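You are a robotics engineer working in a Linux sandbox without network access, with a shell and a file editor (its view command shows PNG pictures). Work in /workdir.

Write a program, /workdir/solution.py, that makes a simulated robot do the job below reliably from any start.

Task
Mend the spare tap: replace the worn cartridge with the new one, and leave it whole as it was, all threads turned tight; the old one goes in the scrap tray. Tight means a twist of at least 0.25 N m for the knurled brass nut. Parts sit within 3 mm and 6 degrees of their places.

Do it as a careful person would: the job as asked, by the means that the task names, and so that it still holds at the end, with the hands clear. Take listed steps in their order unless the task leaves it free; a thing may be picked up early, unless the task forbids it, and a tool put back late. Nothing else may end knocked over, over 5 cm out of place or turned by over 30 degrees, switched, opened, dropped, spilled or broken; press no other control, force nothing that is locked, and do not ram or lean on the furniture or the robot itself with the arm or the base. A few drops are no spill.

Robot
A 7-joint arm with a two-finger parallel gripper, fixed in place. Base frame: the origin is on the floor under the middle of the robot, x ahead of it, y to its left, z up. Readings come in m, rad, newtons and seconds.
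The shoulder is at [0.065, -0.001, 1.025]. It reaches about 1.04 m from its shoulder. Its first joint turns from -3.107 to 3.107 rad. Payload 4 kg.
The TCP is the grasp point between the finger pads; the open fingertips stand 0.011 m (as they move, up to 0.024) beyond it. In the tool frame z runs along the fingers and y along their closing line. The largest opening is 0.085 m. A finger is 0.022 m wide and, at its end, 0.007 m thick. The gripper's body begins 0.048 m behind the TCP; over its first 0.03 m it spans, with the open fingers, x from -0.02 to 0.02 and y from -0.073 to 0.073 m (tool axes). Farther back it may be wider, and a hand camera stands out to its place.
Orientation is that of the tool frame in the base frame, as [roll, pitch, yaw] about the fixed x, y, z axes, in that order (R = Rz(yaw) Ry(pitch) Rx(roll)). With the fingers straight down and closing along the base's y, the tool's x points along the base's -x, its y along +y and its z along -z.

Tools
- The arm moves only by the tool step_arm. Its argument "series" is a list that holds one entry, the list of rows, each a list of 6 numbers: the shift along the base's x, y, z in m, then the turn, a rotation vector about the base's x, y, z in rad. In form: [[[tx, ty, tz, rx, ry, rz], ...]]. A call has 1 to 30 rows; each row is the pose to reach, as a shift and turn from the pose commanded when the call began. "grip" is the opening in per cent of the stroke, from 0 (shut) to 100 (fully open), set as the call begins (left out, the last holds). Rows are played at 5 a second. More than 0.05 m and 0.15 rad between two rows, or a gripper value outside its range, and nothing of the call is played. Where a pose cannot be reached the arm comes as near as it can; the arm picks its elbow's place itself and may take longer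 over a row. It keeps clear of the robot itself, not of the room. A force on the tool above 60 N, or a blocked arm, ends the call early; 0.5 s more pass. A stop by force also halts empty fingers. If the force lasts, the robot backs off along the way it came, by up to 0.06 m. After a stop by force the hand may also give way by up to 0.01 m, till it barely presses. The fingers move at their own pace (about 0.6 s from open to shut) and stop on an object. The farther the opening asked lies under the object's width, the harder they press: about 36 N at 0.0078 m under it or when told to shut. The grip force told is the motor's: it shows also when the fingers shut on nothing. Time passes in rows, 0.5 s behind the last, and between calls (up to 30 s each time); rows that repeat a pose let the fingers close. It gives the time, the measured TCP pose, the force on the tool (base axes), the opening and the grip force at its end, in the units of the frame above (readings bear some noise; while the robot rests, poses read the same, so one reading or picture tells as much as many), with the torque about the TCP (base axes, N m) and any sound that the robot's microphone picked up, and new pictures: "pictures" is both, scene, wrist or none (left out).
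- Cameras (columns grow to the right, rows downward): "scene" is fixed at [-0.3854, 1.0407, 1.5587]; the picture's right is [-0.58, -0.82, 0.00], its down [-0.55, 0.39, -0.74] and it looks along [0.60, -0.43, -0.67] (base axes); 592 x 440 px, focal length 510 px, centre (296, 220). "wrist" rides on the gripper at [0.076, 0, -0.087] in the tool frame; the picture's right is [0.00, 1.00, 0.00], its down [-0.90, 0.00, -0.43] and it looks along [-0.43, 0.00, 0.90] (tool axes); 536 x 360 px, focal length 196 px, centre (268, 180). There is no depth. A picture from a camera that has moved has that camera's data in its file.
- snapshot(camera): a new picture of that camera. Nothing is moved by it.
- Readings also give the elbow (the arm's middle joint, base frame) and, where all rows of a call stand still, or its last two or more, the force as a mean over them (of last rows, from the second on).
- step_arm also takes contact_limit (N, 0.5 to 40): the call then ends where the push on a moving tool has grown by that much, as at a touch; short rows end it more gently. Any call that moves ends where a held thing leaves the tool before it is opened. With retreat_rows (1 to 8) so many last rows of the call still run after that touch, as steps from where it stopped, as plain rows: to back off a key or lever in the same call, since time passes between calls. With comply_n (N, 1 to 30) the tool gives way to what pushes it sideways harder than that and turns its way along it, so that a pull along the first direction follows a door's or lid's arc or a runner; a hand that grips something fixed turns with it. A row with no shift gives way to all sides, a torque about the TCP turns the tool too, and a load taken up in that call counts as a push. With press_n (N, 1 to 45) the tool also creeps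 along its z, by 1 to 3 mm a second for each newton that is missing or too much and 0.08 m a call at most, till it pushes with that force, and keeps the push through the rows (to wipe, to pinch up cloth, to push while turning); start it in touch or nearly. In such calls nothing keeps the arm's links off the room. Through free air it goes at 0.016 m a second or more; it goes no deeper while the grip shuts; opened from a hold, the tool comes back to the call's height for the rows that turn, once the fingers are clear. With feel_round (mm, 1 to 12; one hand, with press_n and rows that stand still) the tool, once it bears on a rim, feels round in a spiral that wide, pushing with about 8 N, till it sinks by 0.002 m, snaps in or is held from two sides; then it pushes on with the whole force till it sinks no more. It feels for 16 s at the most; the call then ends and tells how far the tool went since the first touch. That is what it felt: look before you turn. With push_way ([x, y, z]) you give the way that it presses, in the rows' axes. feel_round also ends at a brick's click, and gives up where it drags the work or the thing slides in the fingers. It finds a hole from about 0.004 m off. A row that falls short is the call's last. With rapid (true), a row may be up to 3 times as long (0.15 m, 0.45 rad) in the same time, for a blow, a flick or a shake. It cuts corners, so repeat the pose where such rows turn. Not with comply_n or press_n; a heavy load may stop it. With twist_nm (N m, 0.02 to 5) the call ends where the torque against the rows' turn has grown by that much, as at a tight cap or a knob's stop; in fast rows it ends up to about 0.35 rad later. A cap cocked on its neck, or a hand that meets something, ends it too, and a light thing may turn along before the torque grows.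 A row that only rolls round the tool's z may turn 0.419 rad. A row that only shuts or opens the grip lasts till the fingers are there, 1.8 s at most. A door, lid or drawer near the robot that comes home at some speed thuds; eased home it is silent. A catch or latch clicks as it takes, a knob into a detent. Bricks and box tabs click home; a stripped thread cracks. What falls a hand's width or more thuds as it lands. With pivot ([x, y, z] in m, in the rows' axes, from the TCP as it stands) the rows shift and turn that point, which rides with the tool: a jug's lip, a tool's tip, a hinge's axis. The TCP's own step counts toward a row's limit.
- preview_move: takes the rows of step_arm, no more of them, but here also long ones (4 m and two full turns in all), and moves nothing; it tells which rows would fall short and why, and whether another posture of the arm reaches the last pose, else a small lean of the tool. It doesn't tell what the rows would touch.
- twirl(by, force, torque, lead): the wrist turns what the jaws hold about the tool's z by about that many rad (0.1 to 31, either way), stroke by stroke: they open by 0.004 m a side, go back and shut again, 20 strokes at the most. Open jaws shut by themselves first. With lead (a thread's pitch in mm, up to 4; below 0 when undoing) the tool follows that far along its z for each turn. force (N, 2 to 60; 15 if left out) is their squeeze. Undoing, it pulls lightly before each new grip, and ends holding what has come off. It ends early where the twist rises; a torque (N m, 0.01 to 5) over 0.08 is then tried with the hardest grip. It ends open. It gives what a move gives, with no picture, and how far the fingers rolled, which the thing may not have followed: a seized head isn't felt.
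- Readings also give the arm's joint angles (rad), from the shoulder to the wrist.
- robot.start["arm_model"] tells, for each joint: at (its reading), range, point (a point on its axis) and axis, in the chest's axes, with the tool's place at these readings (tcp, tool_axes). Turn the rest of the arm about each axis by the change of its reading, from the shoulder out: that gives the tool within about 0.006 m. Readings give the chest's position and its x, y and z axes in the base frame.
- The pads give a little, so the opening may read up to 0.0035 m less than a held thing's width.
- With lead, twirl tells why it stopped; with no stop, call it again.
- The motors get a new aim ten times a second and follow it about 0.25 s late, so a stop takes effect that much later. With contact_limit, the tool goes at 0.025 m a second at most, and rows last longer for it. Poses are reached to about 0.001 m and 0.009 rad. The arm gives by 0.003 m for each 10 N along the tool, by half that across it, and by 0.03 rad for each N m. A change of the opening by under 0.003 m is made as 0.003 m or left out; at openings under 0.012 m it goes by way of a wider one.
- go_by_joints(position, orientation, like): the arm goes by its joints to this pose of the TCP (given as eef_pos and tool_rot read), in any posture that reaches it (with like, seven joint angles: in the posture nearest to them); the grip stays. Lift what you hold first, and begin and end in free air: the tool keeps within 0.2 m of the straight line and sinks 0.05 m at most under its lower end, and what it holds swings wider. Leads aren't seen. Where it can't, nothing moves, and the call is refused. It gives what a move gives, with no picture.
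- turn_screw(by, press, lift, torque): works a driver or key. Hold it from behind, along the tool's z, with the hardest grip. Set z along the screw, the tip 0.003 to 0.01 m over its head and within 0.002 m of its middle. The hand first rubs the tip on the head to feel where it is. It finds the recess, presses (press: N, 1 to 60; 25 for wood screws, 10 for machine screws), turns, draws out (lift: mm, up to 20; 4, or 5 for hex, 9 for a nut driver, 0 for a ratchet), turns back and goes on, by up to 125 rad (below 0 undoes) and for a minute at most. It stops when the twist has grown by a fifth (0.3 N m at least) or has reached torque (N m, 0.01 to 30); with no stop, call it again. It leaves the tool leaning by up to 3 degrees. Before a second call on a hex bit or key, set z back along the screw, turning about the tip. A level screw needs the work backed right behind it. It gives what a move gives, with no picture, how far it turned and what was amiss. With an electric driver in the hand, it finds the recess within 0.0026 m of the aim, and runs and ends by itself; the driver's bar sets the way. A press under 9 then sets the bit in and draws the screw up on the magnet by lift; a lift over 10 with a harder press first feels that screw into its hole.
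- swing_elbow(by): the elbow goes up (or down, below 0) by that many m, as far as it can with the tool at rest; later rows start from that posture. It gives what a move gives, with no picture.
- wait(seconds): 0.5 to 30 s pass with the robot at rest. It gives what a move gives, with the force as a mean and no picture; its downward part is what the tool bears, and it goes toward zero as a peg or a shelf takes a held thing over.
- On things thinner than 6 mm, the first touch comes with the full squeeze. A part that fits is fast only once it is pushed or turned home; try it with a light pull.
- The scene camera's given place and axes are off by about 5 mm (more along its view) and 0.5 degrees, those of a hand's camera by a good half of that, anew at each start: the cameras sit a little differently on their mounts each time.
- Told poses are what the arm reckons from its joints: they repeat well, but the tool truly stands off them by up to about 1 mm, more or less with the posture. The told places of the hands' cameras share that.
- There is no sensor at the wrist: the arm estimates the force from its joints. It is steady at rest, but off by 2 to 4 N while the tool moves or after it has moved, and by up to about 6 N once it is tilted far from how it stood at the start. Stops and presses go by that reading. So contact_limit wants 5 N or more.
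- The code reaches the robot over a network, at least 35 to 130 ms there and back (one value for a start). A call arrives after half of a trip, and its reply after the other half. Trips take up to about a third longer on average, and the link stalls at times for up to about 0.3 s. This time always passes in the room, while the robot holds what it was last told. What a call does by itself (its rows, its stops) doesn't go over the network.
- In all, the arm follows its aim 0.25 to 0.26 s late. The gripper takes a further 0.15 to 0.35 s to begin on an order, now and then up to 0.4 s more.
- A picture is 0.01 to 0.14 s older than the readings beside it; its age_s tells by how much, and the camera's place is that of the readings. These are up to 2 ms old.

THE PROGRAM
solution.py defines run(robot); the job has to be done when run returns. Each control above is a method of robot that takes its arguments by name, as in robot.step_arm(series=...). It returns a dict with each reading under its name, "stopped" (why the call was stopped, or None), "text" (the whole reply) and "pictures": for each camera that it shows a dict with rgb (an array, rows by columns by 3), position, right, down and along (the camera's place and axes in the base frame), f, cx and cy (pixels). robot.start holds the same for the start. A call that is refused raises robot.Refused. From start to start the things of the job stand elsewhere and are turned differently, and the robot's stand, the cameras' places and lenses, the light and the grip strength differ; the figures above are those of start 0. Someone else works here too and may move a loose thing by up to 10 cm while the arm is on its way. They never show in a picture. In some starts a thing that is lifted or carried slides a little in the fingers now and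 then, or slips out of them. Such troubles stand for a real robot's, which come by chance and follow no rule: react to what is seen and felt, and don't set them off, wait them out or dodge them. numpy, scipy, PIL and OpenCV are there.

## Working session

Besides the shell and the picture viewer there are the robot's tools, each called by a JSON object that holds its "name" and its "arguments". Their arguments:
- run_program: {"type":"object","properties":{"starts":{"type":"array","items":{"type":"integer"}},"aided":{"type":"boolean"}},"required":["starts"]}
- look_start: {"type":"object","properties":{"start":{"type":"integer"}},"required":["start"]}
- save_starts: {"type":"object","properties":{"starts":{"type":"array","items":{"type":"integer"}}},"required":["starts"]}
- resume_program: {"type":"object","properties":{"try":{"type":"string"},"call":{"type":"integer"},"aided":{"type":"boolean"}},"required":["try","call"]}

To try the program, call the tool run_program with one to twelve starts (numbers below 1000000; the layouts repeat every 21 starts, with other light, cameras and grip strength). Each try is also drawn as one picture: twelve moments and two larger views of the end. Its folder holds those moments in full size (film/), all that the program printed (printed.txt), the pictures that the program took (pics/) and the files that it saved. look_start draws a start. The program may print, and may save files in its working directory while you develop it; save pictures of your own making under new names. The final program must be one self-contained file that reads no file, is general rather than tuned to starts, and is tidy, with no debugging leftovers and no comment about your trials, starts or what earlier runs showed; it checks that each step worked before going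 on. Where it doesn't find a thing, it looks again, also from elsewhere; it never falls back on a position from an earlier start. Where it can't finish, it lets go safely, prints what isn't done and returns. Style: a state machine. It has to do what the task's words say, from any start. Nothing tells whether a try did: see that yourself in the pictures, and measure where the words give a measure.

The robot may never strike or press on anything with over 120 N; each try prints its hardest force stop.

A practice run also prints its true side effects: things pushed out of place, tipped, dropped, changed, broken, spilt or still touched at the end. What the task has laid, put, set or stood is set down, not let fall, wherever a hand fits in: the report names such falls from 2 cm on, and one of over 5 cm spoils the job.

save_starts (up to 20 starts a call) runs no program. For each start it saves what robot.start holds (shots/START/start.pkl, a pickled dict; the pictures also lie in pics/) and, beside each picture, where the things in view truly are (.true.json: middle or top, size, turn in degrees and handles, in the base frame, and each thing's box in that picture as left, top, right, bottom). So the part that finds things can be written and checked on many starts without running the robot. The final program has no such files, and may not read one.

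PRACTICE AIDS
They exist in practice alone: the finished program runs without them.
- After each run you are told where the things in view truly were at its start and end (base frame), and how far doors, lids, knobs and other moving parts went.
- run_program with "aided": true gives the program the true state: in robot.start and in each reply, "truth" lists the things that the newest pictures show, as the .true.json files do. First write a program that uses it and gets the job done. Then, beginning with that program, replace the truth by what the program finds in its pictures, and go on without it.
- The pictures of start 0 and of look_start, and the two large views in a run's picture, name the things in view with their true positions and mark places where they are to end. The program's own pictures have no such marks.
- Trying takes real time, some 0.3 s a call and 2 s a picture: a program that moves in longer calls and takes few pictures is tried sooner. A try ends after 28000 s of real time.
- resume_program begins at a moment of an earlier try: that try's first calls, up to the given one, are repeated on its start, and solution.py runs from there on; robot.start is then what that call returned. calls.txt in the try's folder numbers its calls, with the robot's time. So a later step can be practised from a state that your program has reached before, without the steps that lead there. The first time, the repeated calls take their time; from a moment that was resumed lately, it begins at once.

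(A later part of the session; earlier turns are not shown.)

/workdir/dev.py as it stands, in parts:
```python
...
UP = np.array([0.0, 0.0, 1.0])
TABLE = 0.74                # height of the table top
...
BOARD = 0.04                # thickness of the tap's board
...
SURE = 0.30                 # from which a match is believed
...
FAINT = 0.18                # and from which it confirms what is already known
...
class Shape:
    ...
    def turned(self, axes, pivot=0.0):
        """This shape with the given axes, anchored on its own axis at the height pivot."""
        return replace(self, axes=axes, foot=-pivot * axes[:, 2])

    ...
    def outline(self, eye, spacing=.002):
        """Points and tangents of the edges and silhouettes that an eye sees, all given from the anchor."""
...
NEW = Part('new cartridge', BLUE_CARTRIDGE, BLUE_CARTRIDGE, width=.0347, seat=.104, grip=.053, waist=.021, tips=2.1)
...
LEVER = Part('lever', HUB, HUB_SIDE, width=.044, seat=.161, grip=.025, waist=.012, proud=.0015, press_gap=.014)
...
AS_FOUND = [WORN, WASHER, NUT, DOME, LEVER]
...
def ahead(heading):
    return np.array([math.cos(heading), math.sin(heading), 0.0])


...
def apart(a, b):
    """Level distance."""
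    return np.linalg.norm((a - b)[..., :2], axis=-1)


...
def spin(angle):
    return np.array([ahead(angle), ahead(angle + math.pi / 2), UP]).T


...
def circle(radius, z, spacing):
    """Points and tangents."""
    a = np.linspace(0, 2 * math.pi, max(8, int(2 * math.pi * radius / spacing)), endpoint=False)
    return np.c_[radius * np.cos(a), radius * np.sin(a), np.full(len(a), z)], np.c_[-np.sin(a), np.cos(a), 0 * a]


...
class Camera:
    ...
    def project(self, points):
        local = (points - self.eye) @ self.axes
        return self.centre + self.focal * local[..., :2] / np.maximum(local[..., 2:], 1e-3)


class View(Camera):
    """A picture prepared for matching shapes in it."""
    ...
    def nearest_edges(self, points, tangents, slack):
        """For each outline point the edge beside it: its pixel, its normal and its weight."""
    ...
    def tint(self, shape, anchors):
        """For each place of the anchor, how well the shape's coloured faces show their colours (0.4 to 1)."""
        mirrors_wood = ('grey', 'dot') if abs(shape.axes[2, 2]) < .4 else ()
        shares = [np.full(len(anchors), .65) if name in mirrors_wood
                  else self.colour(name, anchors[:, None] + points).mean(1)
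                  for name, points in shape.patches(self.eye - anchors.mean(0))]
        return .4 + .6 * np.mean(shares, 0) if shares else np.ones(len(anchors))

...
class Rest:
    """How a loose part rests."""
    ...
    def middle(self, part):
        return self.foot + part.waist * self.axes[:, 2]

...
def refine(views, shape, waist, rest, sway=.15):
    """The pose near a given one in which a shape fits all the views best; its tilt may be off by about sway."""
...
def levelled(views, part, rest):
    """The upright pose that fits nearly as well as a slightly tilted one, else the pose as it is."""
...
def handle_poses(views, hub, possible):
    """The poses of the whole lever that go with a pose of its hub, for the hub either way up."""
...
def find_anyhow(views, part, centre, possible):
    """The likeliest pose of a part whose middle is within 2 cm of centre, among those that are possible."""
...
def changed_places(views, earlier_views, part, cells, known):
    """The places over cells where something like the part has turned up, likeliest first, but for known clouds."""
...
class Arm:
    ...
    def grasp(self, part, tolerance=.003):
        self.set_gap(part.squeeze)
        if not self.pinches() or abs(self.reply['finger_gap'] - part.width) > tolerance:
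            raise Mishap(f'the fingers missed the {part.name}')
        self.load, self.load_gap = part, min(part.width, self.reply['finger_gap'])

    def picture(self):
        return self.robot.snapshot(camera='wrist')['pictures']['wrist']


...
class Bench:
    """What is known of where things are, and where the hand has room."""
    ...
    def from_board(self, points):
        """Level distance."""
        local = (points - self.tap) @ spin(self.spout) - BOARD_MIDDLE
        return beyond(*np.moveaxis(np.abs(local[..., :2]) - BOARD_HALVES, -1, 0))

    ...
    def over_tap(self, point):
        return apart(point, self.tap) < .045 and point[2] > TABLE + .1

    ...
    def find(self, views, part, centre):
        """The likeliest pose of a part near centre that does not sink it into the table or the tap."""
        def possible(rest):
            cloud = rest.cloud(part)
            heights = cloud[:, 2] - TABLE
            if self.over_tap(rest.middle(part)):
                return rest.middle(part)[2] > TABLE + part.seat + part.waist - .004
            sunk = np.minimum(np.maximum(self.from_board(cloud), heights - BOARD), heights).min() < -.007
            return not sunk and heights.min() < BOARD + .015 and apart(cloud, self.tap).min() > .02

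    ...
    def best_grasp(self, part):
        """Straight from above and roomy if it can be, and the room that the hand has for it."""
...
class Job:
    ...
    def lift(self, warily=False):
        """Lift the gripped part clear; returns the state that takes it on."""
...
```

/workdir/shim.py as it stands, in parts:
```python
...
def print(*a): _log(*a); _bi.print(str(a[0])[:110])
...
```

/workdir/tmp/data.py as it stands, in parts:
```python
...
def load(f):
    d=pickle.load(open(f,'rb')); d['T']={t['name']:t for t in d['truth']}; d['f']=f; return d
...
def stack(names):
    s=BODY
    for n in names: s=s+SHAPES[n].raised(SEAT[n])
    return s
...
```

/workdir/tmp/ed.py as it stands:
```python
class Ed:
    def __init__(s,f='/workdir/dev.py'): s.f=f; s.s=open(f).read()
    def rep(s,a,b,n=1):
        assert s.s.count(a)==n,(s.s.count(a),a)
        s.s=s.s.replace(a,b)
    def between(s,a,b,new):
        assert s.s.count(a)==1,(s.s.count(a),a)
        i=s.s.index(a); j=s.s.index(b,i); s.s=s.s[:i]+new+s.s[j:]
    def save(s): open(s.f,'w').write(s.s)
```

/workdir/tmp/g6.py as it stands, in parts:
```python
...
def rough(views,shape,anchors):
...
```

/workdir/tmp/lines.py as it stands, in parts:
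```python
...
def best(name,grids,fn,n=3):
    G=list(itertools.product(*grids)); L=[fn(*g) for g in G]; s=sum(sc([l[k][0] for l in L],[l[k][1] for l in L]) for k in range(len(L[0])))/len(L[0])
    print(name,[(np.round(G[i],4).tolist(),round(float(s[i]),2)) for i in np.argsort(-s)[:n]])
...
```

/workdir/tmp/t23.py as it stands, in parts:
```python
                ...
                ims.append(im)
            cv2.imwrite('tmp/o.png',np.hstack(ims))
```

```bash
cd /workdir; cat > tmp/lg.py <<'E'
# helpers for logged v6 runs
import pickle,glob,sys,time
sys.path.insert(0,'/workdir')
from dev import *
PARTS={p.name:p for p in AS_FOUND+[NEW]}
NM={'lever':'tap lever','dome':'chrome dome','nut':'knurled brass nut','washer':'red washer','worn cartridge':'worn cartridge','new cartridge':'new cartridge'}
def L(run,n): return pickle.load(open(glob.glob(f'/workdir/runs/{run}/{n:03d}_*.pkl')[0],'rb'))
def V(d): return View(d['pic'],d['mount'],d['balance'])
def truth(d,part): return next((t for t in d['truth'] if t['name']==NM[part.name]),None)
def bench(d):
    b=Bench(); b.tap,b.spout,b.tray=d['tap'],d['spout'],d['tray']; b.stack=[PARTS[x] for x in d['stack']]; b.loose={PARTS[k]:Rest(*v) for k,v in d['loose'].items()}; return b
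def draw(views,part,r,half=40,size=400):
    ims=[]
    for v in views:
        x,y=v.project(r.middle(part)).astype(int); im=cv2.copyMakeBorder(v.picture['rgb'][:,:,::-1],300,300,300,300,0)[y+300-half:y+300+half,x+300-half:x+300+half]
        im=cv2.resize(im,(size,size),interpolation=cv2.INTER_CUBIC); P,T=part.whole.turned(r.axes).outline(v.eye-r.foot,.003)
        w=v.nearest_edges(r.foot+P,T,.7)[2]
        for p,k in zip((v.project(r.foot+P)-[x-half,y-half]+.5)*size/2/half,w): cv2.circle(im,tuple(map(int,p)),2,(0,255,0) if k>.3 else (0,0,255),-1)
        ims.append(im)
    return np.hstack(ims)
E
cat > tmp/t27.py <<'E'
from lg import *
rows=[]
for run,n in (('032_start134',50),('032_start133',43),('032_start135',58)):
    ds=[L(run,n+i) for i in range(3)]; part=PARTS[ds[0]['part']]; vs=[V(d) for d in ds]; t=truth(ds[0],part)
    c=np.array(t['centre'])
    if part is LEVER: c=c+.032*ahead(math.radians(t['yaw']))
    r=bench(ds[0]).find(vs,part,c); print(run,r.score,math.degrees(r.tilt),[v.tint(part.whole.turned(r.axes),r.foot[None]).round(2) for v in vs])
    rows.append(draw(vs,part,r))
cv2.imwrite('tmp/o.png',np.vstack(rows))
E
python3 tmp/t27.py
```

```text
032_start134 0.284597407674164 86.34854714189788 [array([0.95], dtype=float32), array([0.69], dtype=float32), array([0.77], dtype=float32)]
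032_start133 0.2799912761231634 0.0 [array([0.74], dtype=float32), array([0.7], dtype=float32), array([0.48], dtype=float32)]
032_start135 0.37921235750685733 150.92560884151658 [array([1.], dtype=float32), array([1.], dtype=float32), array([0.99], dtype=float32)]
```

View /workdir/tmp/o.png

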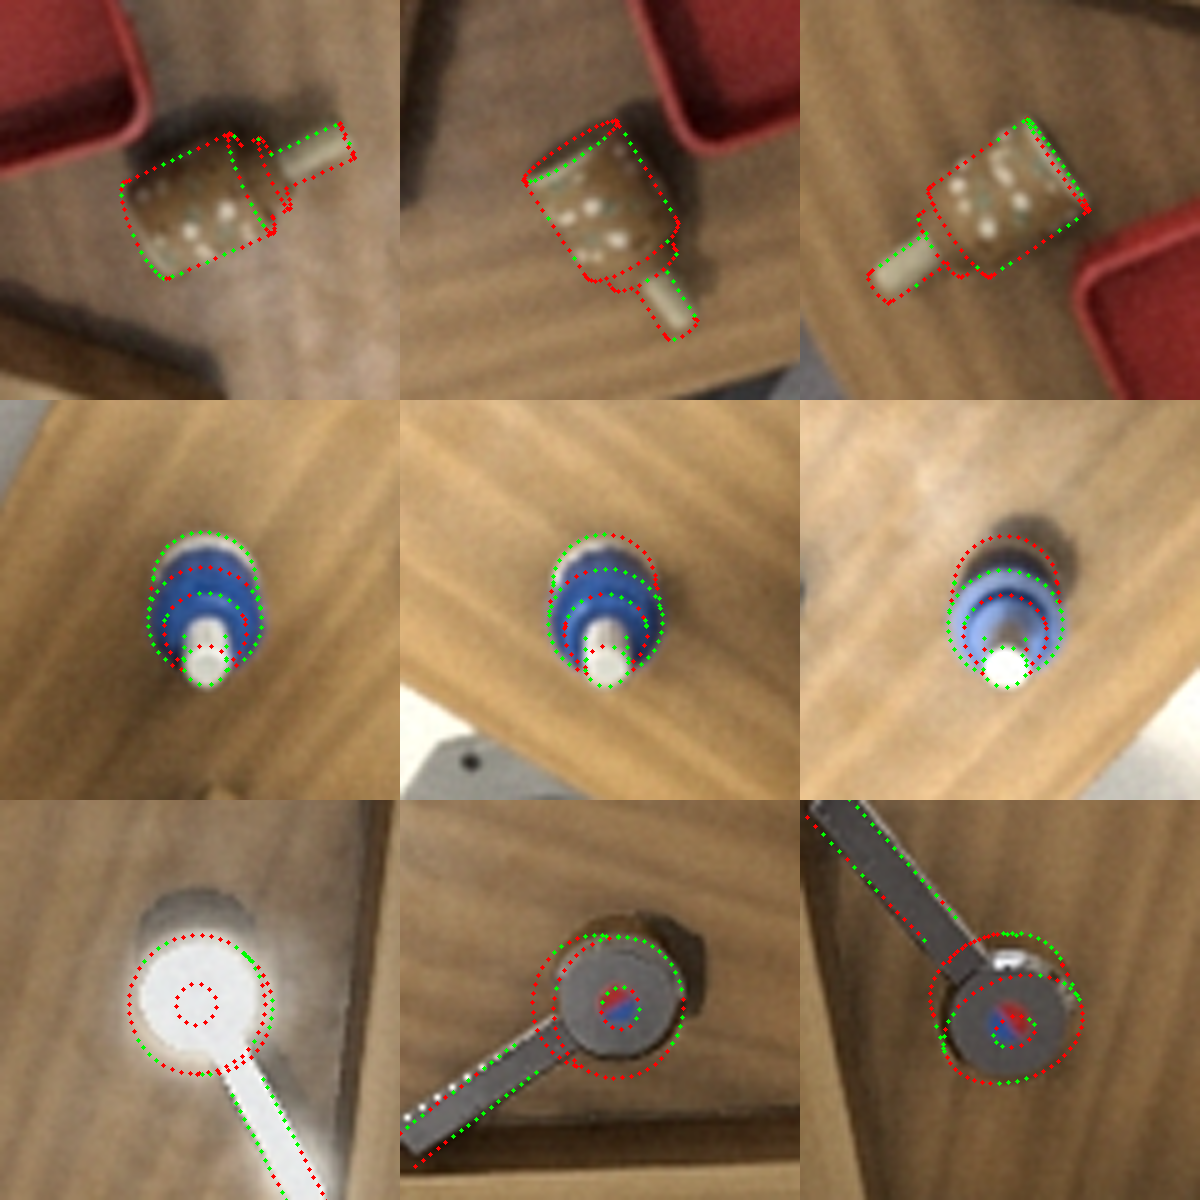

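```bash
cd /workdir/tmp; python3 - <<'E'
from ed import Ed
e=Ed()
e.rep("def handle_poses(views, hub, possible):","def handle_poses(views, hub, credit):")
e.rep("rests = filter(possible, (Rest(foot, axes @ spin(twist))","rests = filter(credit, (Rest(foot, axes @ spin(twist))")
e.rep('''def find_anyhow(views, part, centre, possible):
    """The likeliest pose of a part whose middle is within 2 cm of centre, among those that are possible."""''','''def find_anyhow(views, part, centre, credit):
    """The likeliest pose of a part whose middle is within 2 cm of centre; credit weighs the poses."""''')
e.between("    rests = [refine(views, body, part.waist, rest) for rest in sorted(rough","def changed_places(",'''    rough = sorted(rough[1:-1], key=lambda rest: -rest.score)[:11] + [rough[0], rough[-1]]
    rests = [refine(views, body, part.waist, rest) for rest in rough]
    if part is LEVER:
        rests = [refine(views, part.whole, part.waist, rest)
                 for hub in rests for rest in handle_poses(soft, hub, credit)]
    rests = (levelled(views, part, rest) for rest in rests)
    return max((replace(rest, score=rest.score * credit(rest)) for rest in rests), key=lambda rest: rest.score,
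               default=Rest(centre))


''')
e.between("    def find(self, views, part, centre):","    def best_grasp(",'''    def credit(self, part, rest):
        """How likely a pose is: not at all if it is sunk into something, less if it needs a prop."""
        cloud = rest.cloud(part)
        heights = cloud[:, 2] - TABLE
        if self.over_tap(rest.middle(part)):
            return float(rest.middle(part)[2] > TABLE + part.seat + part.waist - .004)
        clearance = np.minimum(np.maximum(self.from_board(cloud), heights - BOARD), heights).min()
        if clearance < -.007 or heights.min() > BOARD + .015 or apart(cloud, self.tap).min() < .02:
            return 0.0
        return .85 ** sum((clearance > .008, abs(math.sin(2 * rest.tilt)) > .4))

    def find(self, views, part, centre):
        """The likeliest pose of a part near centre."""
        credit = partial(self.credit, part)
        rest = find_anyhow(views, part, centre, credit)
        if rest.score > FAINT and np.abs(rest.middle(part) - centre).max() > .012:
            rest = max(rest, find_anyhow(views, part, rest.middle(part), credit), key=lambda rest: rest.score)
        return replace(rest, foot=rest.foot + max(TABLE - rest.cloud(part)[:, 2].min(), 0) * UP)

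''')
e.rep("from enum import Enum, auto\n","from enum import Enum, auto\nfrom functools import partial\n")
e.rep("        if best.score < SURE:\n            self.vain_searches += 1","        if best.score < SURE - .03 * self.vain_searches:\n            self.vain_searches += 1")
e.rep('''        arm.grasp(part)
        bench.stack.pop()
        return self.lift()
''','''        bench.stack.pop()
        bench.misses.append(bench.tap + part.seat * UP)
        arm.grasp(part)
        bench.misses.clear()
        return self.lift()
''')
e.save()
E
cd ..; python3 tmp/t27.py; (python3 tmp/t20.py 0 > tmp/a.txt 2>&1 &  python3 tmp/t20.py 1 > tmp/b.txt 2>&1 &) ; sed -n '/locate new/,/fit new/p' runs/032_start132/log.txt | cut -c1-150
```

```text
032_start134 0.284597407674164 86.34854714189788 [array([0.95], dtype=float32), array([0.69], dtype=float32), array([0.77], dtype=float32)]
032_start133 0.2799912761231634 0.0 [array([0.74], dtype=float32), array([0.7], dtype=float32), array([0.48], dtype=float32)]
032_start135 0.3765085807581186 0.0 [array([0.7], dtype=float32), array([0.96], dtype=float32), array([0.97], dtype=float32)]
[553.9] locate new cartridge (pic 51)
   grasp turn 0.0 lean 0.3 release 0.3 gap 0.053 room 0.163 r 0.73
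   standing new cartridge 0.44 [0.044, 0.736, 0.766] tilt 0 err [0.4, 0.1, -0.7] tilt 0
[562.0] pick_up new cartridge (pic 52)
   grasp turn 0.0 lean 0.3 release 0.3 gap 0.053 room 0.159 r 0.73
[573.6] set_down new cartridge (pic 52)
   spot [0.18, 0.66, 0.74] radius 0.671 edge 0.204 tall 0.34 turn 0.0 ease 0.035
   hold 0.56 d [-0.8, -0.1, 0.4] [-0.2, -0.0] err [0.3, -0.0, 0.3] tilt 0
   lowered, excess -0.4 gap 0.0347 28.3 F [-0.1, -0.4, 0.9]
[588.8] locate new cartridge (pic 53)
   grasp turn 0.0 lean 0 release 0 gap 0.053 room 0.033 r 0.67
   standing new cartridge 0.51 [0.18, 0.659, 0.761] tilt 0 err [0.9, -0.5, -0.9] tilt 0
[595.4] pick_up new cartridge (pic 54)
   grasp turn 0.0 lean 0 release 0 gap 0.053 room 0.033 r 0.67
[606.4] fit new cartridge (pic 54)
```

```bash
cd /workdir; cat dev.py shim.py drops.py > solution.py; cp dev.py dev_v6b.py
```

```text
(no output)
```

{"name": "run_program", "arguments": {"starts": [136,137,138,139,140,141,142,143,144,145,146,147], "aided": true}}

```text
start 136: the program ran to its end; ended at 1116 s after 581 calls; force stops 0; side effects: tp new is still touched; picture: runs/033_start136/film.png
truly, at the start (base frame, m): spare tap middle [0.492, 0.464, 0.806], turned -57.0 degrees; new cartridge middle [0.196, 0.788, 0.781], turned -151.0 degrees; chrome dome middle [0.521, 0.419, 0.879], turned -57.0 degrees; tap lever middle [0.504, 0.446, 0.918], turned -57.0 degrees; scrap top [0.697, 0.289, 0.744], turned -50.0 degrees; scrap tray middle [0.697, 0.289, 0.755], turned -50.0 degrees
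truly, at the end (base frame, m): spare tap middle [0.471, 0.442, 0.806], turned -23.0 degrees; new cartridge middle [0.522, 0.044, 1.07], turned 89.0 degrees; red washer middle [0.22, 0.66, 0.742], turned -117.0 degrees; knurled brass nut middle [0.599, 0.201, 0.755], turned -87.0 degrees; chrome dome middle [0.32, 0.54, 0.761], turned -50.0 degrees; tap lever middle [0.31, 0.651, 0.756], turned -110.0 degrees; worn cartridge middle [0.68, 0.279, 0.78], turned -98.0 degrees; scrap top [0.697, 0.289, 0.744], turned -50.0 degrees
DROP nut on the rise at [0.52, 0.418, 0.962]
UNSCREW: the nut slipped out of the fingers
DROP washer on the way at [0.335, 0.544, 0.97]
SET_DOWN: the washer slipped out of the fingers
DROP new cartridge on the way at [0.303, 0.529, 0.97]
FIT: the new cartridge slipped out of the fingers
PICK_UP: row 1 steps farther than a row can; nothing moved
SET_DOWN: too many attempts at SET_DOWN
GIVE_UP: there is no room to set the new cartridge down
Not done: the new cartridge is not home on the tap; the washer is not home on the tap; the nut is not home on

start 137: the program ran to its end; ended at 2017 s after 1021 calls; force stops 0; side effects: none; picture: runs/033_start137/film.png
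truly, at the start (base frame, m): spare tap middle [0.206, 0.577, 0.806], turned 5.0 degrees; new cartridge middle [0.041, 0.757, 0.781], turned 171.0 degrees; chrome dome middle [0.259, 0.582, 0.879], turned 5.0 degrees; tap lever middle [0.227, 0.579, 0.918], turned 5.0 degrees; scrap top [0.496, 0.253, 0.744], turned -63.0 degrees; scrap tray middle [0.496, 0.253, 0.755], turned -63.0 degrees
truly, at the end (base frame, m): spare tap middle [0.241, 0.533, 0.806], turned 65.0 degrees; chrome dome middle [0.263, 0.581, 0.879], turned 20.0 degrees; tap lever middle [0.232, 0.588, 0.918], turned -13.0 degrees; worn cartridge middle [0.497, 0.252, 0.78], turned -46.0 degrees; scrap top [0.496, 0.253, 0.744], turned -63.0 degrees
DROP nut on the rise at [0.26, 0.584, 0.952]
UNSCREW: the nut slipped out of the fingers
DROP nut on the way at [0.366, 0.596, 0.97]
SET_DOWN: the nut slipped out of the fingers
PICK_UP: row 1 steps farther than a row can; nothing moved
PICK_UP: row 1 steps farther than a row can; nothing moved
SET_DOWN: the nut slipped out of the fingers
DROP worn cartridge on the rise at [0.264, 0.584, 0.943]
TAKE_OFF: the worn cartridge slipped out of the fingers
PICK_UP: the dome slipped out of the fingers
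PICK_UP: the fingers missed the dome
SET_DOWN: row 1 steps farther than a row can; nothing moved
PICK_UP: row 1 steps farther than a row can; nothing moved
PICK_UP: row 1 steps farther than a row can; nothing moved
The tap is mended.

start 138: the program ran to its end; ended at 717 s after 389 calls; force stops 0; side effects: none; picture: runs/033_start138/film.png
truly, at the start (base frame, m): spare tap middle [0.437, 0.547, 0.806], turned -35.0 degrees; new cartridge middle [0.134, 0.804, 0.781], turned 52.0 degrees; chrome dome middle [0.481, 0.517, 0.879], turned -35.0 degrees; tap lever middle [0.455, 0.535, 0.918], turned -35.0 degrees; scrap top [0.543, 0.295, 0.744], turned -45.0 degrees; scrap tray middle [0.543, 0.295, 0.755], turned -45.0 degrees
truly, at the end (base frame, m): spare tap middle [0.438, 0.547, 0.806], turned -35.0 degrees; chrome dome middle [0.481, 0.516, 0.879], turned -35.0 degrees; tap lever middle [0.455, 0.534, 0.918], turned -34.0 degrees; worn cartridge middle [0.545, 0.295, 0.78], turned -129.0 degrees; scrap top [0.543, 0.295, 0.744], turned -45.0 degrees; scrap tray middle [0.543, 0.295, 0.755], turned -45.0 degrees
DROP washer on the rise at [0.241, 0.555, 0.806]
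PICK_UP: the washer slipped out of the fingers
The tap is mended.

start 139: the program ran to its end; ended at 1066 s after 585 calls; force stops 0; side effects: none; picture: runs/033_start139/film.png
truly, at the start (base frame, m): spare tap middle [0.281, 0.492, 0.806], turned -59.0 degrees; new cartridge middle [0.04, 0.766, 0.781], turned -41.0 degrees; chrome dome middle [0.309, 0.446, 0.879], turned -59.0 degrees; tap lever middle [0.292, 0.474, 0.918], turned -59.0 degrees; scrap top [0.528, 0.297, 0.744], turned -37.0 degrees
truly, at the end (base frame, m): spare tap middle [0.282, 0.492, 0.806], turned -59.0 degrees; new cartridge middle [0.098, 0.631, 0.758], turned 110.0 degrees; red washer middle [0.542, 0.479, 0.742], turned 178.0 degrees; knurled brass nut middle [0.38, 0.58, 0.755], turned -149.0 degrees; chrome dome middle [0.601, 0.399, 0.761], turned -27.0 degrees; tap lever middle [0.481, 0.526, 0.756], turned -129.0 degrees; worn cartridge middle [0.529, 0.298, 0.78], turned -147.0 degrees; scrap top [0.528, 0.297, 0.744], turned -37.0 degrees; spares insert middle [0.042, 0.721, 0.744], turned -44.0 degrees
TAKE_OFF: the dome slipped out of the fingers
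DROP dome on the way at [0.358, 0.54, 0.97]
SET_DOWN: the dome slipped out of the fingers
PICK_UP: the dome slipped out of the fingers
SET_DOWN: the new cartridge slipped out of the fingers
DROP new cartridge on the rise at [0.118, 0.638, 0.922]
PICK_UP: the new cartridge slipped out of the fingers
SET_DOWN: too many attempts at SET_DOWN
Not done: the new cartridge is not home on the tap; the washer is not home on the tap; the nut is not home on

start 140: the program ran to its end; ended at 653 s after 369 calls; force stops 0; side effects: none; picture: runs/033_start140/film.png
truly, at the start (base frame, m): spare tap middle [0.466, 0.505, 0.806], turned -80.0 degrees; new cartridge middle [0.179, 0.727, 0.781], turned -61.0 degrees; chrome dome middle [0.476, 0.452, 0.879], turned -80.0 degrees; tap lever middle [0.47, 0.484, 0.918], turned -80.0 degrees; scrap top [0.593, 0.241, 0.744], turned -45.0 degrees
truly, at the end (base frame, m): spare tap middle [0.466, 0.505, 0.806], turned -80.0 degrees; chrome dome middle [0.475, 0.452, 0.879], turned -80.0 degrees; tap lever middle [0.47, 0.484, 0.918], turned -80.0 degrees; worn cartridge middle [0.595, 0.24, 0.78], turned -156.0 degrees; scrap top [0.593, 0.241, 0.744], turned -45.0 degrees; scrap tray middle [0.593, 0.241, 0.755], turned -45.0 degrees
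The tap is mended.

start 141: the program ran to its end; ended at 1376 s after 731 calls; force stops 0; side effects: none; picture: runs/033_start141/film.png
truly, at the start (base frame, m): spare tap middle [0.324, 0.534, 0.806], turned -4.0 degrees; new cartridge middle [0.04, 0.804, 0.781], turned 33.0 degrees; chrome dome middle [0.377, 0.531, 0.879], turned -4.0 degrees; tap lever middle [0.345, 0.533, 0.918], turned -4.0 degrees; scrap top [0.493, 0.351, 0.744], turned -64.0 degrees
truly, at the end (base frame, m): spare tap middle [0.324, 0.534, 0.806], turned -4.0 degrees; new cartridge middle [0.376, 0.53, 0.88], turned 51.0 degrees; knurled brass nut middle [0.519, 0.5, 0.755], turned -71.0 degrees; chrome dome middle [0.599, 0.4, 0.761], turned -103.0 degrees; tap lever middle [0.144, 0.693, 0.756], turned -97.0 degrees; worn cartridge middle [0.494, 0.351, 0.78], turned -99.0 degrees; scrap top [0.493, 0.351, 0.744], turned -64.0 degrees; scrap tray middle [0.493, 0.351, 0.755], turned -64.0 degrees
DROP dome on the rise at [0.377, 0.532, 0.962]
TAKE_OFF: the dome slipped out of the fingers
DROP washer on the way at [0.318, 0.56, 0.971]
SET_DOWN: the washer slipped out of the fingers
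SEARCH: the arm was stopped: stopped in row 9: the arm was blocked (arm near the robot's body); the commanded 
SEARCH: the arm was stopped: stopped in row 2: the arm was blocked (arm near the robot's body); the commanded 
SEARCH: the arm was stopped: stopped in row 2: the arm was blocked (arm near the robot's body); the commanded 
SEARCH: the arm was stopped: stopped in row 2: the arm was blocked (arm near the robot's body); the commanded 
SEARCH: the arm was stopped: stopped in row 2: the arm was blocked (arm near the robot's body); the commanded 
SEARCH: the arm was stopped: stopped in row 2: the arm was blocked (arm near the robot's body); the commanded 
DROP washer on the way at [0.306, 0.585, 0.969]
FIT: the washer slipped out of the fingers
PICK_UP: row 1 steps farther than a row can; nothing moved
PICK_UP: the fingers missed the washer
PICK_UP: the fingers missed the washer
PICK_UP: the fingers missed the washer
PICK_UP: the fingers missed the washer
RECOVER: too many attempts at RECOVER
Not done: the washer is not home on the tap; the nut is not home on the tap; the dome is not home on the tap;

start 142: the program ran to its end; ended at 673 s after 381 calls; force stops 0; side effects: tp new on the floor; picture: runs/033_start142/film.png
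truly, at the start (base frame, m): spare tap middle [0.175, 0.517, 0.806], turned -74.0 degrees; new cartridge middle [0.017, 0.815, 0.781], turned -74.0 degrees; chrome dome middle [0.19, 0.465, 0.879], turned -74.0 degrees; tap lever middle [0.181, 0.496, 0.918], turned -74.0 degrees; scrap top [0.385, 0.359, 0.744], turned -36.0 degrees; scrap tray middle [0.385, 0.359, 0.755], turned -36.0 degrees
truly, at the end (base frame, m): spare tap middle [0.175, 0.517, 0.806], turned -74.0 degrees; new cartridge middle [0.382, -0.033, 0.018], turned 144.0 degrees; red washer middle [0.279, 0.62, 0.742], turned -138.0 degrees; knurled brass nut middle [0.499, 0.44, 0.755], turned 140.0 degrees; chrome dome middle [0.419, 0.5, 0.761], turned -167.0 degrees; tap lever middle [0.354, 0.569, 0.756], turned -117.0 degrees; worn cartridge middle [0.385, 0.359, 0.78], turned -132.0 degrees; scrap top [0.385, 0.359, 0.744], turned -36.0 degrees
TAKE_OFF: the dome slipped out of the fingers
DROP new cartridge on the way at [0.018, 0.79, 0.97]
SET_DOWN: the new cartridge slipped out of the fingers
SET_DOWN: the new cartridge slipped out of the fingers
SET_DOWN: too many attempts at SET_DOWN
Not done: the new cartridge is not home on the tap; the washer is not home on the tap; the nut is not home on

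start 143: the program ran to its end; ended at 1173 s after 618 calls; force stops 0; side effects: none; picture: runs/033_start143/film.png
truly, at the start (base frame, m): spare tap middle [0.353, 0.57, 0.806], turned -83.0 degrees; new cartridge middle [0.167, 0.865, 0.781], turned -120.0 degrees; chrome dome middle [0.36, 0.517, 0.879], turned -83.0 degrees; tap lever middle [0.356, 0.549, 0.918], turned -83.0 degrees; scrap top [0.645, 0.311, 0.744], turned -38.0 degrees
truly, at the end (base frame, m): spare tap middle [0.346, 0.568, 0.806], turned -73.0 degrees; chrome dome middle [0.362, 0.517, 0.879], turned 56.0 degrees; tap lever middle [0.353, 0.548, 0.918], turned -74.0 degrees; worn cartridge middle [0.646, 0.311, 0.78], turned -149.0 degrees; scrap top [0.645, 0.311, 0.744], turned -38.0 degrees
DROP dome on the rise at [0.363, 0.516, 0.938]
TAKE_OFF: the dome slipped out of the fingers
DROP dome on the rise at [0.538, 0.417, 0.895]
PICK_UP: the dome slipped out of the fingers
DROP nut on the rise at [0.359, 0.517, 0.953]
UNSCREW: the nut slipped out of the fingers
The tap is mended.

start 144: the program ran to its end; ended at 1131 s after 614 calls; force stops 0; side effects: none; picture: runs/033_start144/film.png
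truly, at the start (base frame, m): spare tap middle [0.231, 0.613, 0.806], turned -8.0 degrees; new cartridge middle [0.073, 0.815, 0.781], turned -130.0 degrees; chrome dome middle [0.284, 0.606, 0.879], turned -8.0 degrees; tap lever middle [0.252, 0.611, 0.918], turned -8.0 degrees; scrap top [0.448, 0.338, 0.744], turned -42.0 degrees; scrap tray middle [0.448, 0.338, 0.755], turned -42.0 degrees
truly, at the end (base frame, m): spare tap middle [0.231, 0.613, 0.806], turned -8.0 degrees; chrome dome middle [0.284, 0.606, 0.879], turned -176.0 degrees; tap lever middle [0.252, 0.611, 0.918], turned -8.0 degrees; worn cartridge middle [0.438, 0.328, 0.761], turned -50.0 degrees; scrap top [0.448, 0.338, 0.744], turned -42.0 degrees; scrap tray middle [0.448, 0.338, 0.755], turned -42.0 degrees
DROP dome on the way at [0.365, 0.535, 0.971]
SET_DOWN: the dome slipped out of the fingers
DROP washer on the rise at [0.283, 0.607, 0.948]
TAKE_OFF: the washer slipped out of the fingers
DROP worn cartridge on the way at [0.4, 0.297, 0.97]
SCRAP: the worn cartridge slipped out of the fingers
The tap is mended.

start 145: the program ran to its end; ended at 729 s after 389 calls; force stops 0; side effects: tp new on the floor; picture: runs/033_start145/film.png
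truly, at the start (base frame, m): spare tap middle [0.381, 0.567, 0.806], turned -5.0 degrees; new cartridge middle [0.193, 0.731, 0.781], turned -88.0 degrees; chrome dome middle [0.434, 0.562, 0.879], turned -5.0 degrees; tap lever middle [0.402, 0.565, 0.918], turned -5.0 degrees; scrap top [0.583, 0.284, 0.744], turned -35.0 degrees
truly, at the end (base frame, m): spare tap middle [0.381, 0.567, 0.806], turned -5.0 degrees; new cartridge middle [-0.595, 0.521, 0.018], turned -91.0 degrees; red washer middle [0.66, 0.139, 0.742], turned -142.0 degrees; knurled brass nut middle [0.6, 0.399, 0.755], turned -91.0 degrees; chrome dome middle [0.38, 0.439, 0.761], turned 159.0 degrees; tap lever middle [0.489, 0.414, 0.756], turned -156.0 degrees; worn cartridge middle [0.584, 0.282, 0.78], turned -107.0 degrees; scrap top [0.583, 0.284, 0.744], turned -35.0 degrees; scrap tray middle [0.583, 0.284, 0.755], turned -35.0 degrees
DROP new cartridge on the way at [0.121, 0.529, 0.97]
SET_DOWN: the new cartridge slipped out of the fingers
SEARCH: the new cartridge is not to be seen
Not done: the new cartridge is not home on the tap; the washer is not home on the tap; the nut is not home on

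start 146: the program ran to its end; ended at 723 s after 417 calls; force stops 0; side effects: none; picture: runs/033_start146/film.png
truly, at the start (base frame, m): spare tap middle [0.315, 0.466, 0.806], turned -64.0 degrees; new cartridge middle [-0.038, 0.659, 0.781], turned 102.0 degrees; chrome dome middle [0.338, 0.418, 0.879], turned -64.0 degrees; tap lever middle [0.325, 0.447, 0.918], turned -64.0 degrees; scrap top [0.453, 0.18, 0.744], turned -30.0 degrees
truly, at the end (base frame, m): spare tap middle [0.315, 0.465, 0.806], turned -65.0 degrees; chrome dome middle [0.338, 0.417, 0.879], turned -65.0 degrees; tap lever middle [0.324, 0.446, 0.918], turned -65.0 degrees; worn cartridge middle [0.455, 0.179, 0.78], turned -134.0 degrees; scrap top [0.453, 0.18, 0.744], turned -30.0 degrees; scrap tray middle [0.453, 0.18, 0.755], turned -30.0 degrees
DROP washer on the rise at [0.336, 0.417, 0.954]
TAKE_OFF: the washer slipped out of the fingers
DROP new cartridge on the rise at [-0.036, 0.657, 0.853]
PICK_UP: the new cartridge slipped out of the fingers
The tap is mended.

start 147: the program ran to its end; ended at 1265 s after 683 calls; force stops 0; side effects: none; picture: runs/033_start147/film.png
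truly, at the start (base frame, m): spare tap middle [0.288, 0.573, 0.806], turned -65.0 degrees; new cartridge middle [0.061, 0.843, 0.781], turned -40.0 degrees; chrome dome middle [0.31, 0.524, 0.879], turned -65.0 degrees; tap lever middle [0.297, 0.553, 0.918], turned -65.0 degrees; scrap top [0.495, 0.389, 0.744], turned -66.0 degrees
truly, at the end (base frame, m): spare tap middle [0.273, 0.564, 0.806], turned -46.0 degrees; chrome dome middle [0.31, 0.526, 0.879], turned -121.0 degrees; tap lever middle [0.287, 0.549, 0.918], turned -46.0 degrees; worn cartridge middle [0.486, 0.379, 0.761], turned 131.0 degrees; scrap top [0.496, 0.389, 0.744], turned -66.0 degrees; scrap tray middle [0.496, 0.389, 0.755], turned -66.0 degrees
DROP lever on the way at [0.344, 0.54, 0.972]
SET_DOWN: the lever slipped out of the fingers
DROP nut on the rise at [0.312, 0.523, 0.966]
UNSCREW: the nut slipped out of the fingers
DROP worn cartridge on the way at [0.444, 0.338, 0.971]
SCRAP: the worn cartridge slipped out of the fingers
The tap is mended.
```

```bash
cd /workdir; cat > pl.sh <<'E'
#!/bin/bash
# pl.sh run from-pattern n : compact log
grep -v -E '^   (search|cal|tray|TRUE)' runs/$1/log.txt | cut -c1-${4:-150} | awk -v p="$2" -v N="$3" '!d&&$0~p{n=N;d=1} n>0{print; n--}'
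E
./pl.sh 033_start147 'DROP nut' 48; echo; ./pl.sh 033_start143 'DROP nut' 34
```

```text
DROP nut on the rise at [0.312, 0.523, 0.966]
UNSCREW: the nut slipped out of the fingers
   at [0.3127, 0.5232, 0.9663] 0.0545 0.1  []
    [([0.311, 0.524, 0.882], 49.0, 0)]
[310.6] recover nut (pic 30)
[323.2] search nut (pic 30)
   find3 nut 0.34 [0.31, 0.524, 0.882] tapframe [-0.0, -0.0, 142.0] tilt 0 err [-0.9, -0.4, -0.7] tilt 0
   find3 nut 0.13 [0.459, 0.516, 0.769] tapframe [-69.0, -133.0, 29.0] tilt 0 err [148.5, -7.9, -114.1] tilt 0
   find3 nut 0.11 [0.54, 0.233, 0.779] tapframe [-359.0, -90.0, 39.0] tilt 96 err [228.7, -291.7, -102.9] tilt 0
[399.0] take_off nut (pic 45)
   tap [0.3102, 0.5242] err [-0.4, -0.3] spout err -0.5 3
[412.8] unscrew nut (pic 46)
   roll 5.4 428.0 j -0.468 2.48 [0.3105, 0.5233, 0.8939] [0.4, -1.3, 0.4] -0.15 0.0484
   roll 5.4 446.7 j -0.515 2.646 [0.3116, 0.5235, 0.894] [0.1, -3.0, 0.1] -0.87 0.0484
   roll 5.4 465.0 j -0.552 2.683 [0.3094, 0.5247, 0.8937] [-1.2, 1.3, 1.2] -0.87 0.0487
   roll 5.4 483.6 j -0.569 2.683 [0.3091, 0.5252, 0.894] [-1.0, 2.8, -0.8] -0.77 0.0481
   roll 5.4 502.2 j -0.588 2.693 [0.3096, 0.525, 0.8933] [-2.9, 1.3, 0.7] -0.06 0.0484
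[506.2] set_down nut (pic 46)
   spot [0.64, 0.34, 0.74] radius 0.672 edge 0.175 tall 0.404 turn 0.0 ease 0.035
   MOVED spare tap [0.288, 0.573, 0.806] [0.272, 0.564, 0.806] -46.0
   hold 0.56 d [-1.5, 0.1, -0.0] [1.2, -0.0] err [-1.4, 0.1, -0.7] tilt 0
   lowered, excess 0.7 gap 0.0484 34.4 F [-0.6, -1.3, 1.0]
[524.8] take_off washer (pic 47)
   tap [0.3086, 0.5262] err [-0.6, 0.7] spout err -9.0 2
[540.0] set_down washer (pic 48)
   spot [0.36, 0.38, 0.74] radius 0.484 edge 0.091 tall 0.39 turn 0.0 ease 0.035
   hold 0.59 d [-1.1, -0.4, -1.0] [0.4, -0.0] err [-0.7, -0.2, -0.7] tilt 0
   lowered, excess 0.8 gap 0.0348 19.1 F [-1.6, 0.0, 1.1]
[556.0] take_off worn cartridge (pic 49)
   tap [0.3085, 0.5261] err [-0.7, 0.6] spout err -0.1 1
[570.9] scrap worn cartridge (pic 50)
DROP worn cartridge on the way at [0.444, 0.338, 0.971]
SCRAP: the worn cartridge slipped out of the fingers
   at [0.4448, 0.3386, 0.9701] 0.0403 0.1  ['heard: thud']
    [([0.377, 0.276, 0.758], 112.0, 90)]
[576.8] recover worn cartridge (pic 50)
[578.0] search worn cartridge (pic 50)
   find3 worn cartridge 0.11 [0.446, 0.32, 0.777] tapframe [-244.0, 44.0, 37.0] tilt 84 err [55.8, 37.5, 21.1] tilt 90
   find3 worn cartridge 0.27 [0.39, 0.28, 0.758] tapframe [-234.0, 112.0, 18.0] tilt 88 err [-0.6, -1.2, 0.4] tilt 90
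   find3 worn cartridge 0.24 [0.311, 0.525, 0.861] tapframe [-2.0, -1.0, 121.0] tilt 125 err [-76.9, 254.3, 95.0] tilt 90
   find3 worn cartridge 0.06 [0.203, 0.63, 0.803] tapframe [148.0, 4.0, 63.0] tilt 117 err [-161.4, 357.7, 38.0] tilt 90
   find3 worn cartridge 0.07 [0.182, 0.642, 0.814] tapframe [171.0, 11.0, 74.0] tilt 28 err [-188.3, 366.4, 68.5] tilt 90
[695.5] search worn cartridge (pic 71)
   find3 worn cartridge 0.1 [0.435, 0.327, 0.763] tapframe [-231.0, 47.0, 23.0] tilt 73 err [47.7, 40.9, 8.8] tilt 90
   find3 worn cartridge 0.31 [0.39, 0.281, 0.758] tapframe [-233.0, 111.0, 18.0] tilt 88 err [-0.5, -0.8, 0.7] tilt 90
   find3 worn cartridge 0.19 [0.308, 0.533, 0.875] tapframe [6.0, -5.0, 135.0] tilt 123 err [-79.7, 263.0, 108.8] tilt 90
   find3 worn cartridge 0.08 [0.22, 0.626, 0.81] tapframe [133.0, -6.0, 70.0] tilt 119 err [-152.4, 362.2, 45.0] tilt 90
   find3 worn cartridge 0.08 [0.198, 0.644, 0.816] tapframe [161.0, -2.0, 76.0] tilt 11 err [-180.3, 365.5, 72.3] tilt 90

DROP nut on the rise at [0.359, 0.517, 0.953]
UNSCREW: the nut slipped out of the fingers
   at [0.3586, 0.5166, 0.9527] 0.0547 0.0  []
    [([0.36, 0.517, 0.882], 23.0, 0)]
[563.8] recover nut (pic 64)
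[566.1] search nut (pic 64)
   find3 nut 0.36 [0.359, 0.517, 0.882] tapframe [0.0, 0.0, 142.0] tilt 0 err [-1.2, 0.0, -1.4] tilt 0
   find3 nut 0.12 [0.555, 0.546, 0.788] tapframe [4.0, -198.0, 48.0] tilt 90 err [194.5, 29.3, -94.2] tilt 0
[633.7] take_off nut (pic 76)
   tap [0.3589, 0.5175] err [-0.6, 0.6] spout err 0.3 3
[652.5] unscrew nut (pic 77)
   roll 5.4 668.6 j -0.049 2.496 [0.3586, 0.5163, 0.8931] [0.1, -1.5, 0.9] -0.5 0.0485
   roll 5.4 687.4 j -0.108 2.67 [0.359, 0.5169, 0.8935] [0.9, 0.9, 3.8] -0.4 0.0487
   roll 5.4 706.6 j -0.126 2.677 [0.3601, 0.5164, 0.8924] [-0.8, -2.1, 2.1] -0.52 0.0487
   roll 5.4 726.7 j -0.161 2.693 [0.3589, 0.5172, 0.8938] [-0.1, 1.7, 1.6] 0.06 0.0487
[731.0] set_down nut (pic 77)
   spot [0.2, 0.66, 0.74] radius 0.675 edge 0.126 tall 0.353 turn -0.35 ease 0.034
   MOVED spare tap [0.353, 0.57, 0.806] [0.346, 0.569, 0.806] -73.0
   hold 0.24 d [-4.0, 0.1, -0.7] [1.7, 0.0] err [-0.0, -0.2, -2.2] tilt 6
   lowered, excess -0.7 gap 0.0487 43.0 F [-0.7, 0.1, 2.3]
[751.1] take_off washer (pic 78)
   tap [0.361, 0.5173] err [-0.6, -0.6] spout err -0.2 2
[764.2] set_down washer (pic 79)
   spot [0.44, 0.38, 0.74] radius 0.537 edge 0.095 tall 0.432 turn 0.0 ease 0.035
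   hold 0.55 d [1.0, 0.2, -1.5] [-1.3, 0.0] err [1.4, -0.6, -1.6] tilt 0
   lowered, excess 2.1 gap 0.0343 21.1 F [-0.4, 1.1, 3.1]
[779.1] take_off worn cartridge (pic 80)
   tap [0.3608, 0.5173] err [-0.9, -0.6] spout err -0.3 1
[792.8] scrap worn cartridge (pic 81)
   hold 0.52 d [-0.0, 0.1, -1.6] [0.9, 0.0] err [-0.3, -0.5, -2.0] tilt 0
   lowered, excess 1.7 gap 0.0348 43.7 F [1.0, 1.6, 3.7]
   standing worn cartridge 0.43 [0.646, 0.312, 0.765] tilt 0 err [-0.1, 0.7, -0.4] tilt 0
[813.0] locate new cartridge (pic 83)
   grasp turn 0.0 lean 0.6 release 0.6 gap 0.053 room 0.114 r 0.87
```

```bash
cd /workdir; sort tmp/a.txt tmp/b.txt | awk '{s=0; bad=0; for(i=1;i<=NF;i++){ if($i~/^0\.[0-9][0-9]\*$/){v=$i+0; if(v>s)s=v} else if($i~/^0\.[0-9][0-9]$/){v=$i+0; if(v>bad)bad=v} } if(s<.36||bad>.26) print}' | cut -c1-120; wc -l tmp/a.txt tmp/b.txt | tail -1
```

```text
100:4 washe 0.27  0.38* 0.38* 0.14  [-1  0 -1] tilt 0/0  7s
101:2 dome 0.51* 0.29    -   0.27  [0 1 0] tilt 35/35  55s
101:6 worn  0.25  0.32* 0.16  0.32* [-1  0  0] tilt 93/90  10s
103:4 washe 0.44* 0.27  0.22    -   [ 0 -1 -1] tilt 25/26  17s
103:5 washe 0.23  0.51* 0.41  0.16  [-1 -1  0] tilt 0/17  4s
105:1 lever   -   0.55* 0.27  0.55* [0 2 1] tilt 175/176  18s
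106:3 nut 0.16  0.33* 0.33* 0.00  [-1  0 -1] tilt 0/0  5s
106:6 new c   -     -     -   0.09  [130 -53 -22] tilt 88/0  3s
107:1 lever 0.40*   -     -   0.27  [-1  0  0] tilt 0/0 seat 68s
107:4 dome 0.41* 0.00    -   0.30  [0 0 0] tilt 0/0 seat 27s
108:6 washe 0.19  0.41* 0.41* 0.47  [106 -42 -24] tilt 88/0  8s
109:1 lever 0.18  0.27* 0.28  0.28  [-21   9   1] tilt 90/90  40s
109:2 dome 0.56* 0.29  0.22  0.00  [-1 -1  0] tilt 35/34  13s
110:4 washe 0.44*   -   0.24  0.27  [ 0 -1 -2] tilt 18/26  9s
110:6 worn  0.32  0.38* 0.38* 0.07  [0 0 0] tilt 90/90  10s
111:4 washe 0.37* 0.22    -   0.36  [-1  0 -1] tilt 0/0 seat 10s
111:6 worn  0.31  0.35* 0.13  0.34* [0 0 1] tilt 89/90  15s
  65 total
```

```bash
cd /workdir; for f in $(grep -l -E 'DROP nut on the rise|UNSCREW: the nut slipped' runs/*/log.txt); do echo == $f; grep -v -E '^   (search|cal|tray|TRUE|tap|at|rest|find|standing)' $f | awk '/UNSCREW: the nut slipped/{n=16} n>0{print; n--}' | cut -c1-130; done; echo; grep -E 'roll' runs/033_start140/log.txt | cut -c1-130
```

```text
== runs/028_start85/log.txt
UNSCREW: the nut slipped out of the fingers
    [([0.344, 0.525, 0.904], 93.0, 21)]
[193.6] recover nut (pic 12)
[194.8] settle nut (pic 12)
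      ["out of reach, approached as far as the arm can: row 11 (row 11: the arm would meet the robot's body; short by 0.011 m and 
      ["out of reach, approached as far as the arm can: row 1 (row 1: the arm would meet the robot's body; short by 0.033 m and 0.
SETTLE: the tap is not to be seen
[246.0] give_up nut (pic 20)
[249.7] leave nut (pic 20)
Not done: the new cartridge is not home on the tap; the nut is not home on the tap; the dome is not home on the tap; the lever is 
== runs/033_start136/log.txt
UNSCREW: the nut slipped out of the fingers
    [([0.521, 0.419, 0.882], 54.0, 0)]
[219.3] recover nut (pic 18)
[221.5] search nut (pic 18)
[303.7] take_off nut (pic 33)
[314.6] unscrew nut (pic 34)
   roll 5.4 329.1 j -0.183 2.559 [0.5219, 0.4202, 0.8929] [0.5, 4.7, 1.5] -0.46 0.0488
   roll 5.4 348.1 j -0.188 2.7 [0.5206, 0.4221, 0.8941] [3.2, 5.0, 0.4] -0.35 0.0488
   roll 5.4 366.4 j -0.187 2.681 [0.5199, 0.4221, 0.8937] [-0.4, 4.4, 0.0] -0.66 0.048
   roll 5.4 384.8 j -0.19 2.705 [0.5207, 0.421, 0.8935] [2.0, 4.1, 0.5] -0.24 0.0484
   roll 5.4 402.9 j -0.199 2.691 [0.5217, 0.4216, 0.8942] [2.6, 2.9, 2.7] -0.31 0.0484
   roll 5.4 420.8 j -0.23 2.683 [0.521, 0.4221, 0.8945] [1.8, 5.2, 1.1] -0.34 0.0488
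   roll 5.4 440.3 j -0.161 2.7 [0.5206, 0.4219, 0.8941] [0.4, 6.4, 0.8] -0.5 0.0484
[444.5] set_down nut (pic 34)
   spot [0.56, 0.26, 0.74] radius 0.564 edge 0.095 tall 0.465 turn 0.0 ease 0.035
   MOVED spare tap [0.492, 0.464, 0.806] [0.471, 0.442, 0.806] -23.0
== runs/033_start137/log.txt
UNSCREW: the nut slipped out of the fingers
    [([0.258, 0.582, 0.882], 128.0, 0)]
[229.8] recover nut (pic 18)
[232.0] search nut (pic 18)
[296.0] take_off nut (pic 30)
[316.0] unscrew nut (pic 31)
   roll 5.4 329.5 j -0.374 2.529 [0.2559, 0.5839, 0.8932] [-1.9, 2.4, -1.4] -0.88 0.0483
   roll 5.4 346.3 j -0.417 2.69 [0.2574, 0.5832, 0.893] [0.4, -1.1, 0.3] -0.18 0.0483
   roll 5.4 365.4 j -0.421 2.691 [0.2595, 0.5828, 0.8938] [2.8, -1.8, -0.3] -0.7 0.0479
   roll 5.4 384.9 j -0.426 2.704 [0.2546, 0.5891, 0.8939] [-2.9, 8.2, -0.4] -0.22 0.0465
   roll 5.4 404.0 j -0.421 2.697 [0.2658, 0.5861, 0.8941] [2.3, 7.2, -0.1] -0.15 0.0483
[408.2] set_down nut (pic 31)
   spot [0.4, 0.58, 0.74] radius 0.672 edge 0.354 tall 0.199 turn -1.4 ease 0.032
DROP nut on the way at [0.366, 0.596, 0.97]
SET_DOWN: the nut slipped out of the fingers
    [([0.4, 0.566, 0.755], -53.0, 180)]
== runs/033_start143/log.txt
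UNSCREW: the nut slipped out of the fingers
    [([0.36, 0.517, 0.882], 23.0, 0)]
[563.8] recover nut (pic 64)
[566.1] search nut (pic 64)
[633.7] take_off nut (pic 76)
[652.5] unscrew nut (pic 77)
   roll 5.4 668.6 j -0.049 2.496 [0.3586, 0.5163, 0.8931] [0.1, -1.5, 0.9] -0.5 0.0485
   roll 5.4 687.4 j -0.108 2.67 [0.359, 0.5169, 0.8935] [0.9, 0.9, 3.8] -0.4 0.0487
   roll 5.4 706.6 j -0.126 2.677 [0.3601, 0.5164, 0.8924] [-0.8, -2.1, 2.1] -0.52 0.0487
   roll 5.4 726.7 j -0.161 2.693 [0.3589, 0.5172, 0.8938] [-0.1, 1.7, 1.6] 0.06 0.0487
[731.0] set_down nut (pic 77)
   spot [0.2, 0.66, 0.74] radius 0.675 edge 0.126 tall 0.353 turn -0.35 ease 0.034
   MOVED spare tap [0.353, 0.57, 0.806] [0.346, 0.569, 0.806] -73.0
   hold 0.24 d [-4.0, 0.1, -0.7] [1.7, 0.0] err [-0.0, -0.2, -2.2] tilt 6
   lowered, excess -0.7 gap 0.0487 43.0 F [-0.7, 0.1, 2.3]
[751.1] take_off washer (pic 78)
== runs/033_start147/log.txt
UNSCREW: the nut slipped out of the fingers
    [([0.311, 0.524, 0.882], 49.0, 0)]
[310.6] recover nut (pic 30)
[323.2] search nut (pic 30)
[399.0] take_off nut (pic 45)
[412.8] unscrew nut (pic 46)
   roll 5.4 428.0 j -0.468 2.48 [0.3105, 0.5233, 0.8939] [0.4, -1.3, 0.4] -0.15 0.0484
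   roll 5.4 446.7 j -0.515 2.646 [0.3116, 0.5235, 0.894] [0.1, -3.0, 0.1] -0.87 0.0484
   roll 5.4 465.0 j -0.552 2.683 [0.3094, 0.5247, 0.8937] [-1.2, 1.3, 1.2] -0.87 0.0487
   roll 5.4 483.6 j -0.569 2.683 [0.3091, 0.5252, 0.894] [-1.0, 2.8, -0.8] -0.77 0.0481
   roll 5.4 502.2 j -0.588 2.693 [0.3096, 0.525, 0.8933] [-2.9, 1.3, 0.7] -0.06 0.0484
[506.2] set_down nut (pic 46)
   spot [0.64, 0.34, 0.74] radius 0.672 edge 0.175 tall 0.404 turn 0.0 ease 0.035
   MOVED spare tap [0.288, 0.573, 0.806] [0.272, 0.564, 0.806] -46.0
   hold 0.56 d [-1.5, 0.1, -0.0] [1.2, -0.0] err [-1.4, 0.1, -0.7] tilt 0
   lowered, excess 0.7 gap 0.0484 34.4 F [-0.6, -1.3, 1.0]

   roll 5.4 146.4 j -0.532 2.51 [0.4748, 0.4522, 0.8867] [-3.8, 0.4, -0.8] 0.0 0.0488
   roll 5.4 163.3 j -0.555 2.69 [0.4749, 0.4524, 0.8886] [-1.9, -1.8, 2.0] 0.12 0.048
   roll 5.4 180.6 j -0.564 2.698 [0.4753, 0.4524, 0.8901] [-3.0, 0.8, 2.7] -0.14 0.0488
   roll 5.4 197.7 j -0.569 2.695 [0.475, 0.4523, 0.8919] [-4.7, 0.5, -1.1] 0.04 0.0488
   roll 5.4 212.7 j -0.56 2.707 [0.4753, 0.4519, 0.8923] [-2.4, 0.8, -0.4] 0.0 0.0483
   roll -5.4 443.6 j 0.506 -2.337 [0.475, 0.4519, 0.8913] [-0.2, 1.5, 3.2] 0.14 0.0488
   roll -5.4 458.3 j 0.576 -2.667 [0.4751, 0.4525, 0.8897] [1.3, 3.2, 1.0] 0.16 0.0483
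   roll -5.4 473.7 j 0.564 -2.705 [0.4751, 0.4526, 0.8882] [1.5, 1.5, 0.8] 0.24 0.048
   roll -5.4 490.8 j 0.565 -2.697 [0.4746, 0.452, 0.8872] [0.1, 2.2, 1.6] 0.07 0.0488
   roll -2.03 503.3 j 0.197 -1.185 [0.4746, 0.4528, 0.8869] [3.7, 1.0, 2.4] 0.04 0.0483
   twirl (5, 0.35) 1.169 522.0 ['fingers rolled: 1.169', 'strokes: 3'] [0.4754, 0.4524, 0.8855] [-0.08, 0.06, -0.07]
   twirl (1, 0.35) 0.017 543.7 ['fingers rolled: 0.017', 'strokes: 2'] [0.4751, 0.4516, 0.8862] [-0.12, -0.14, 0.06]
```

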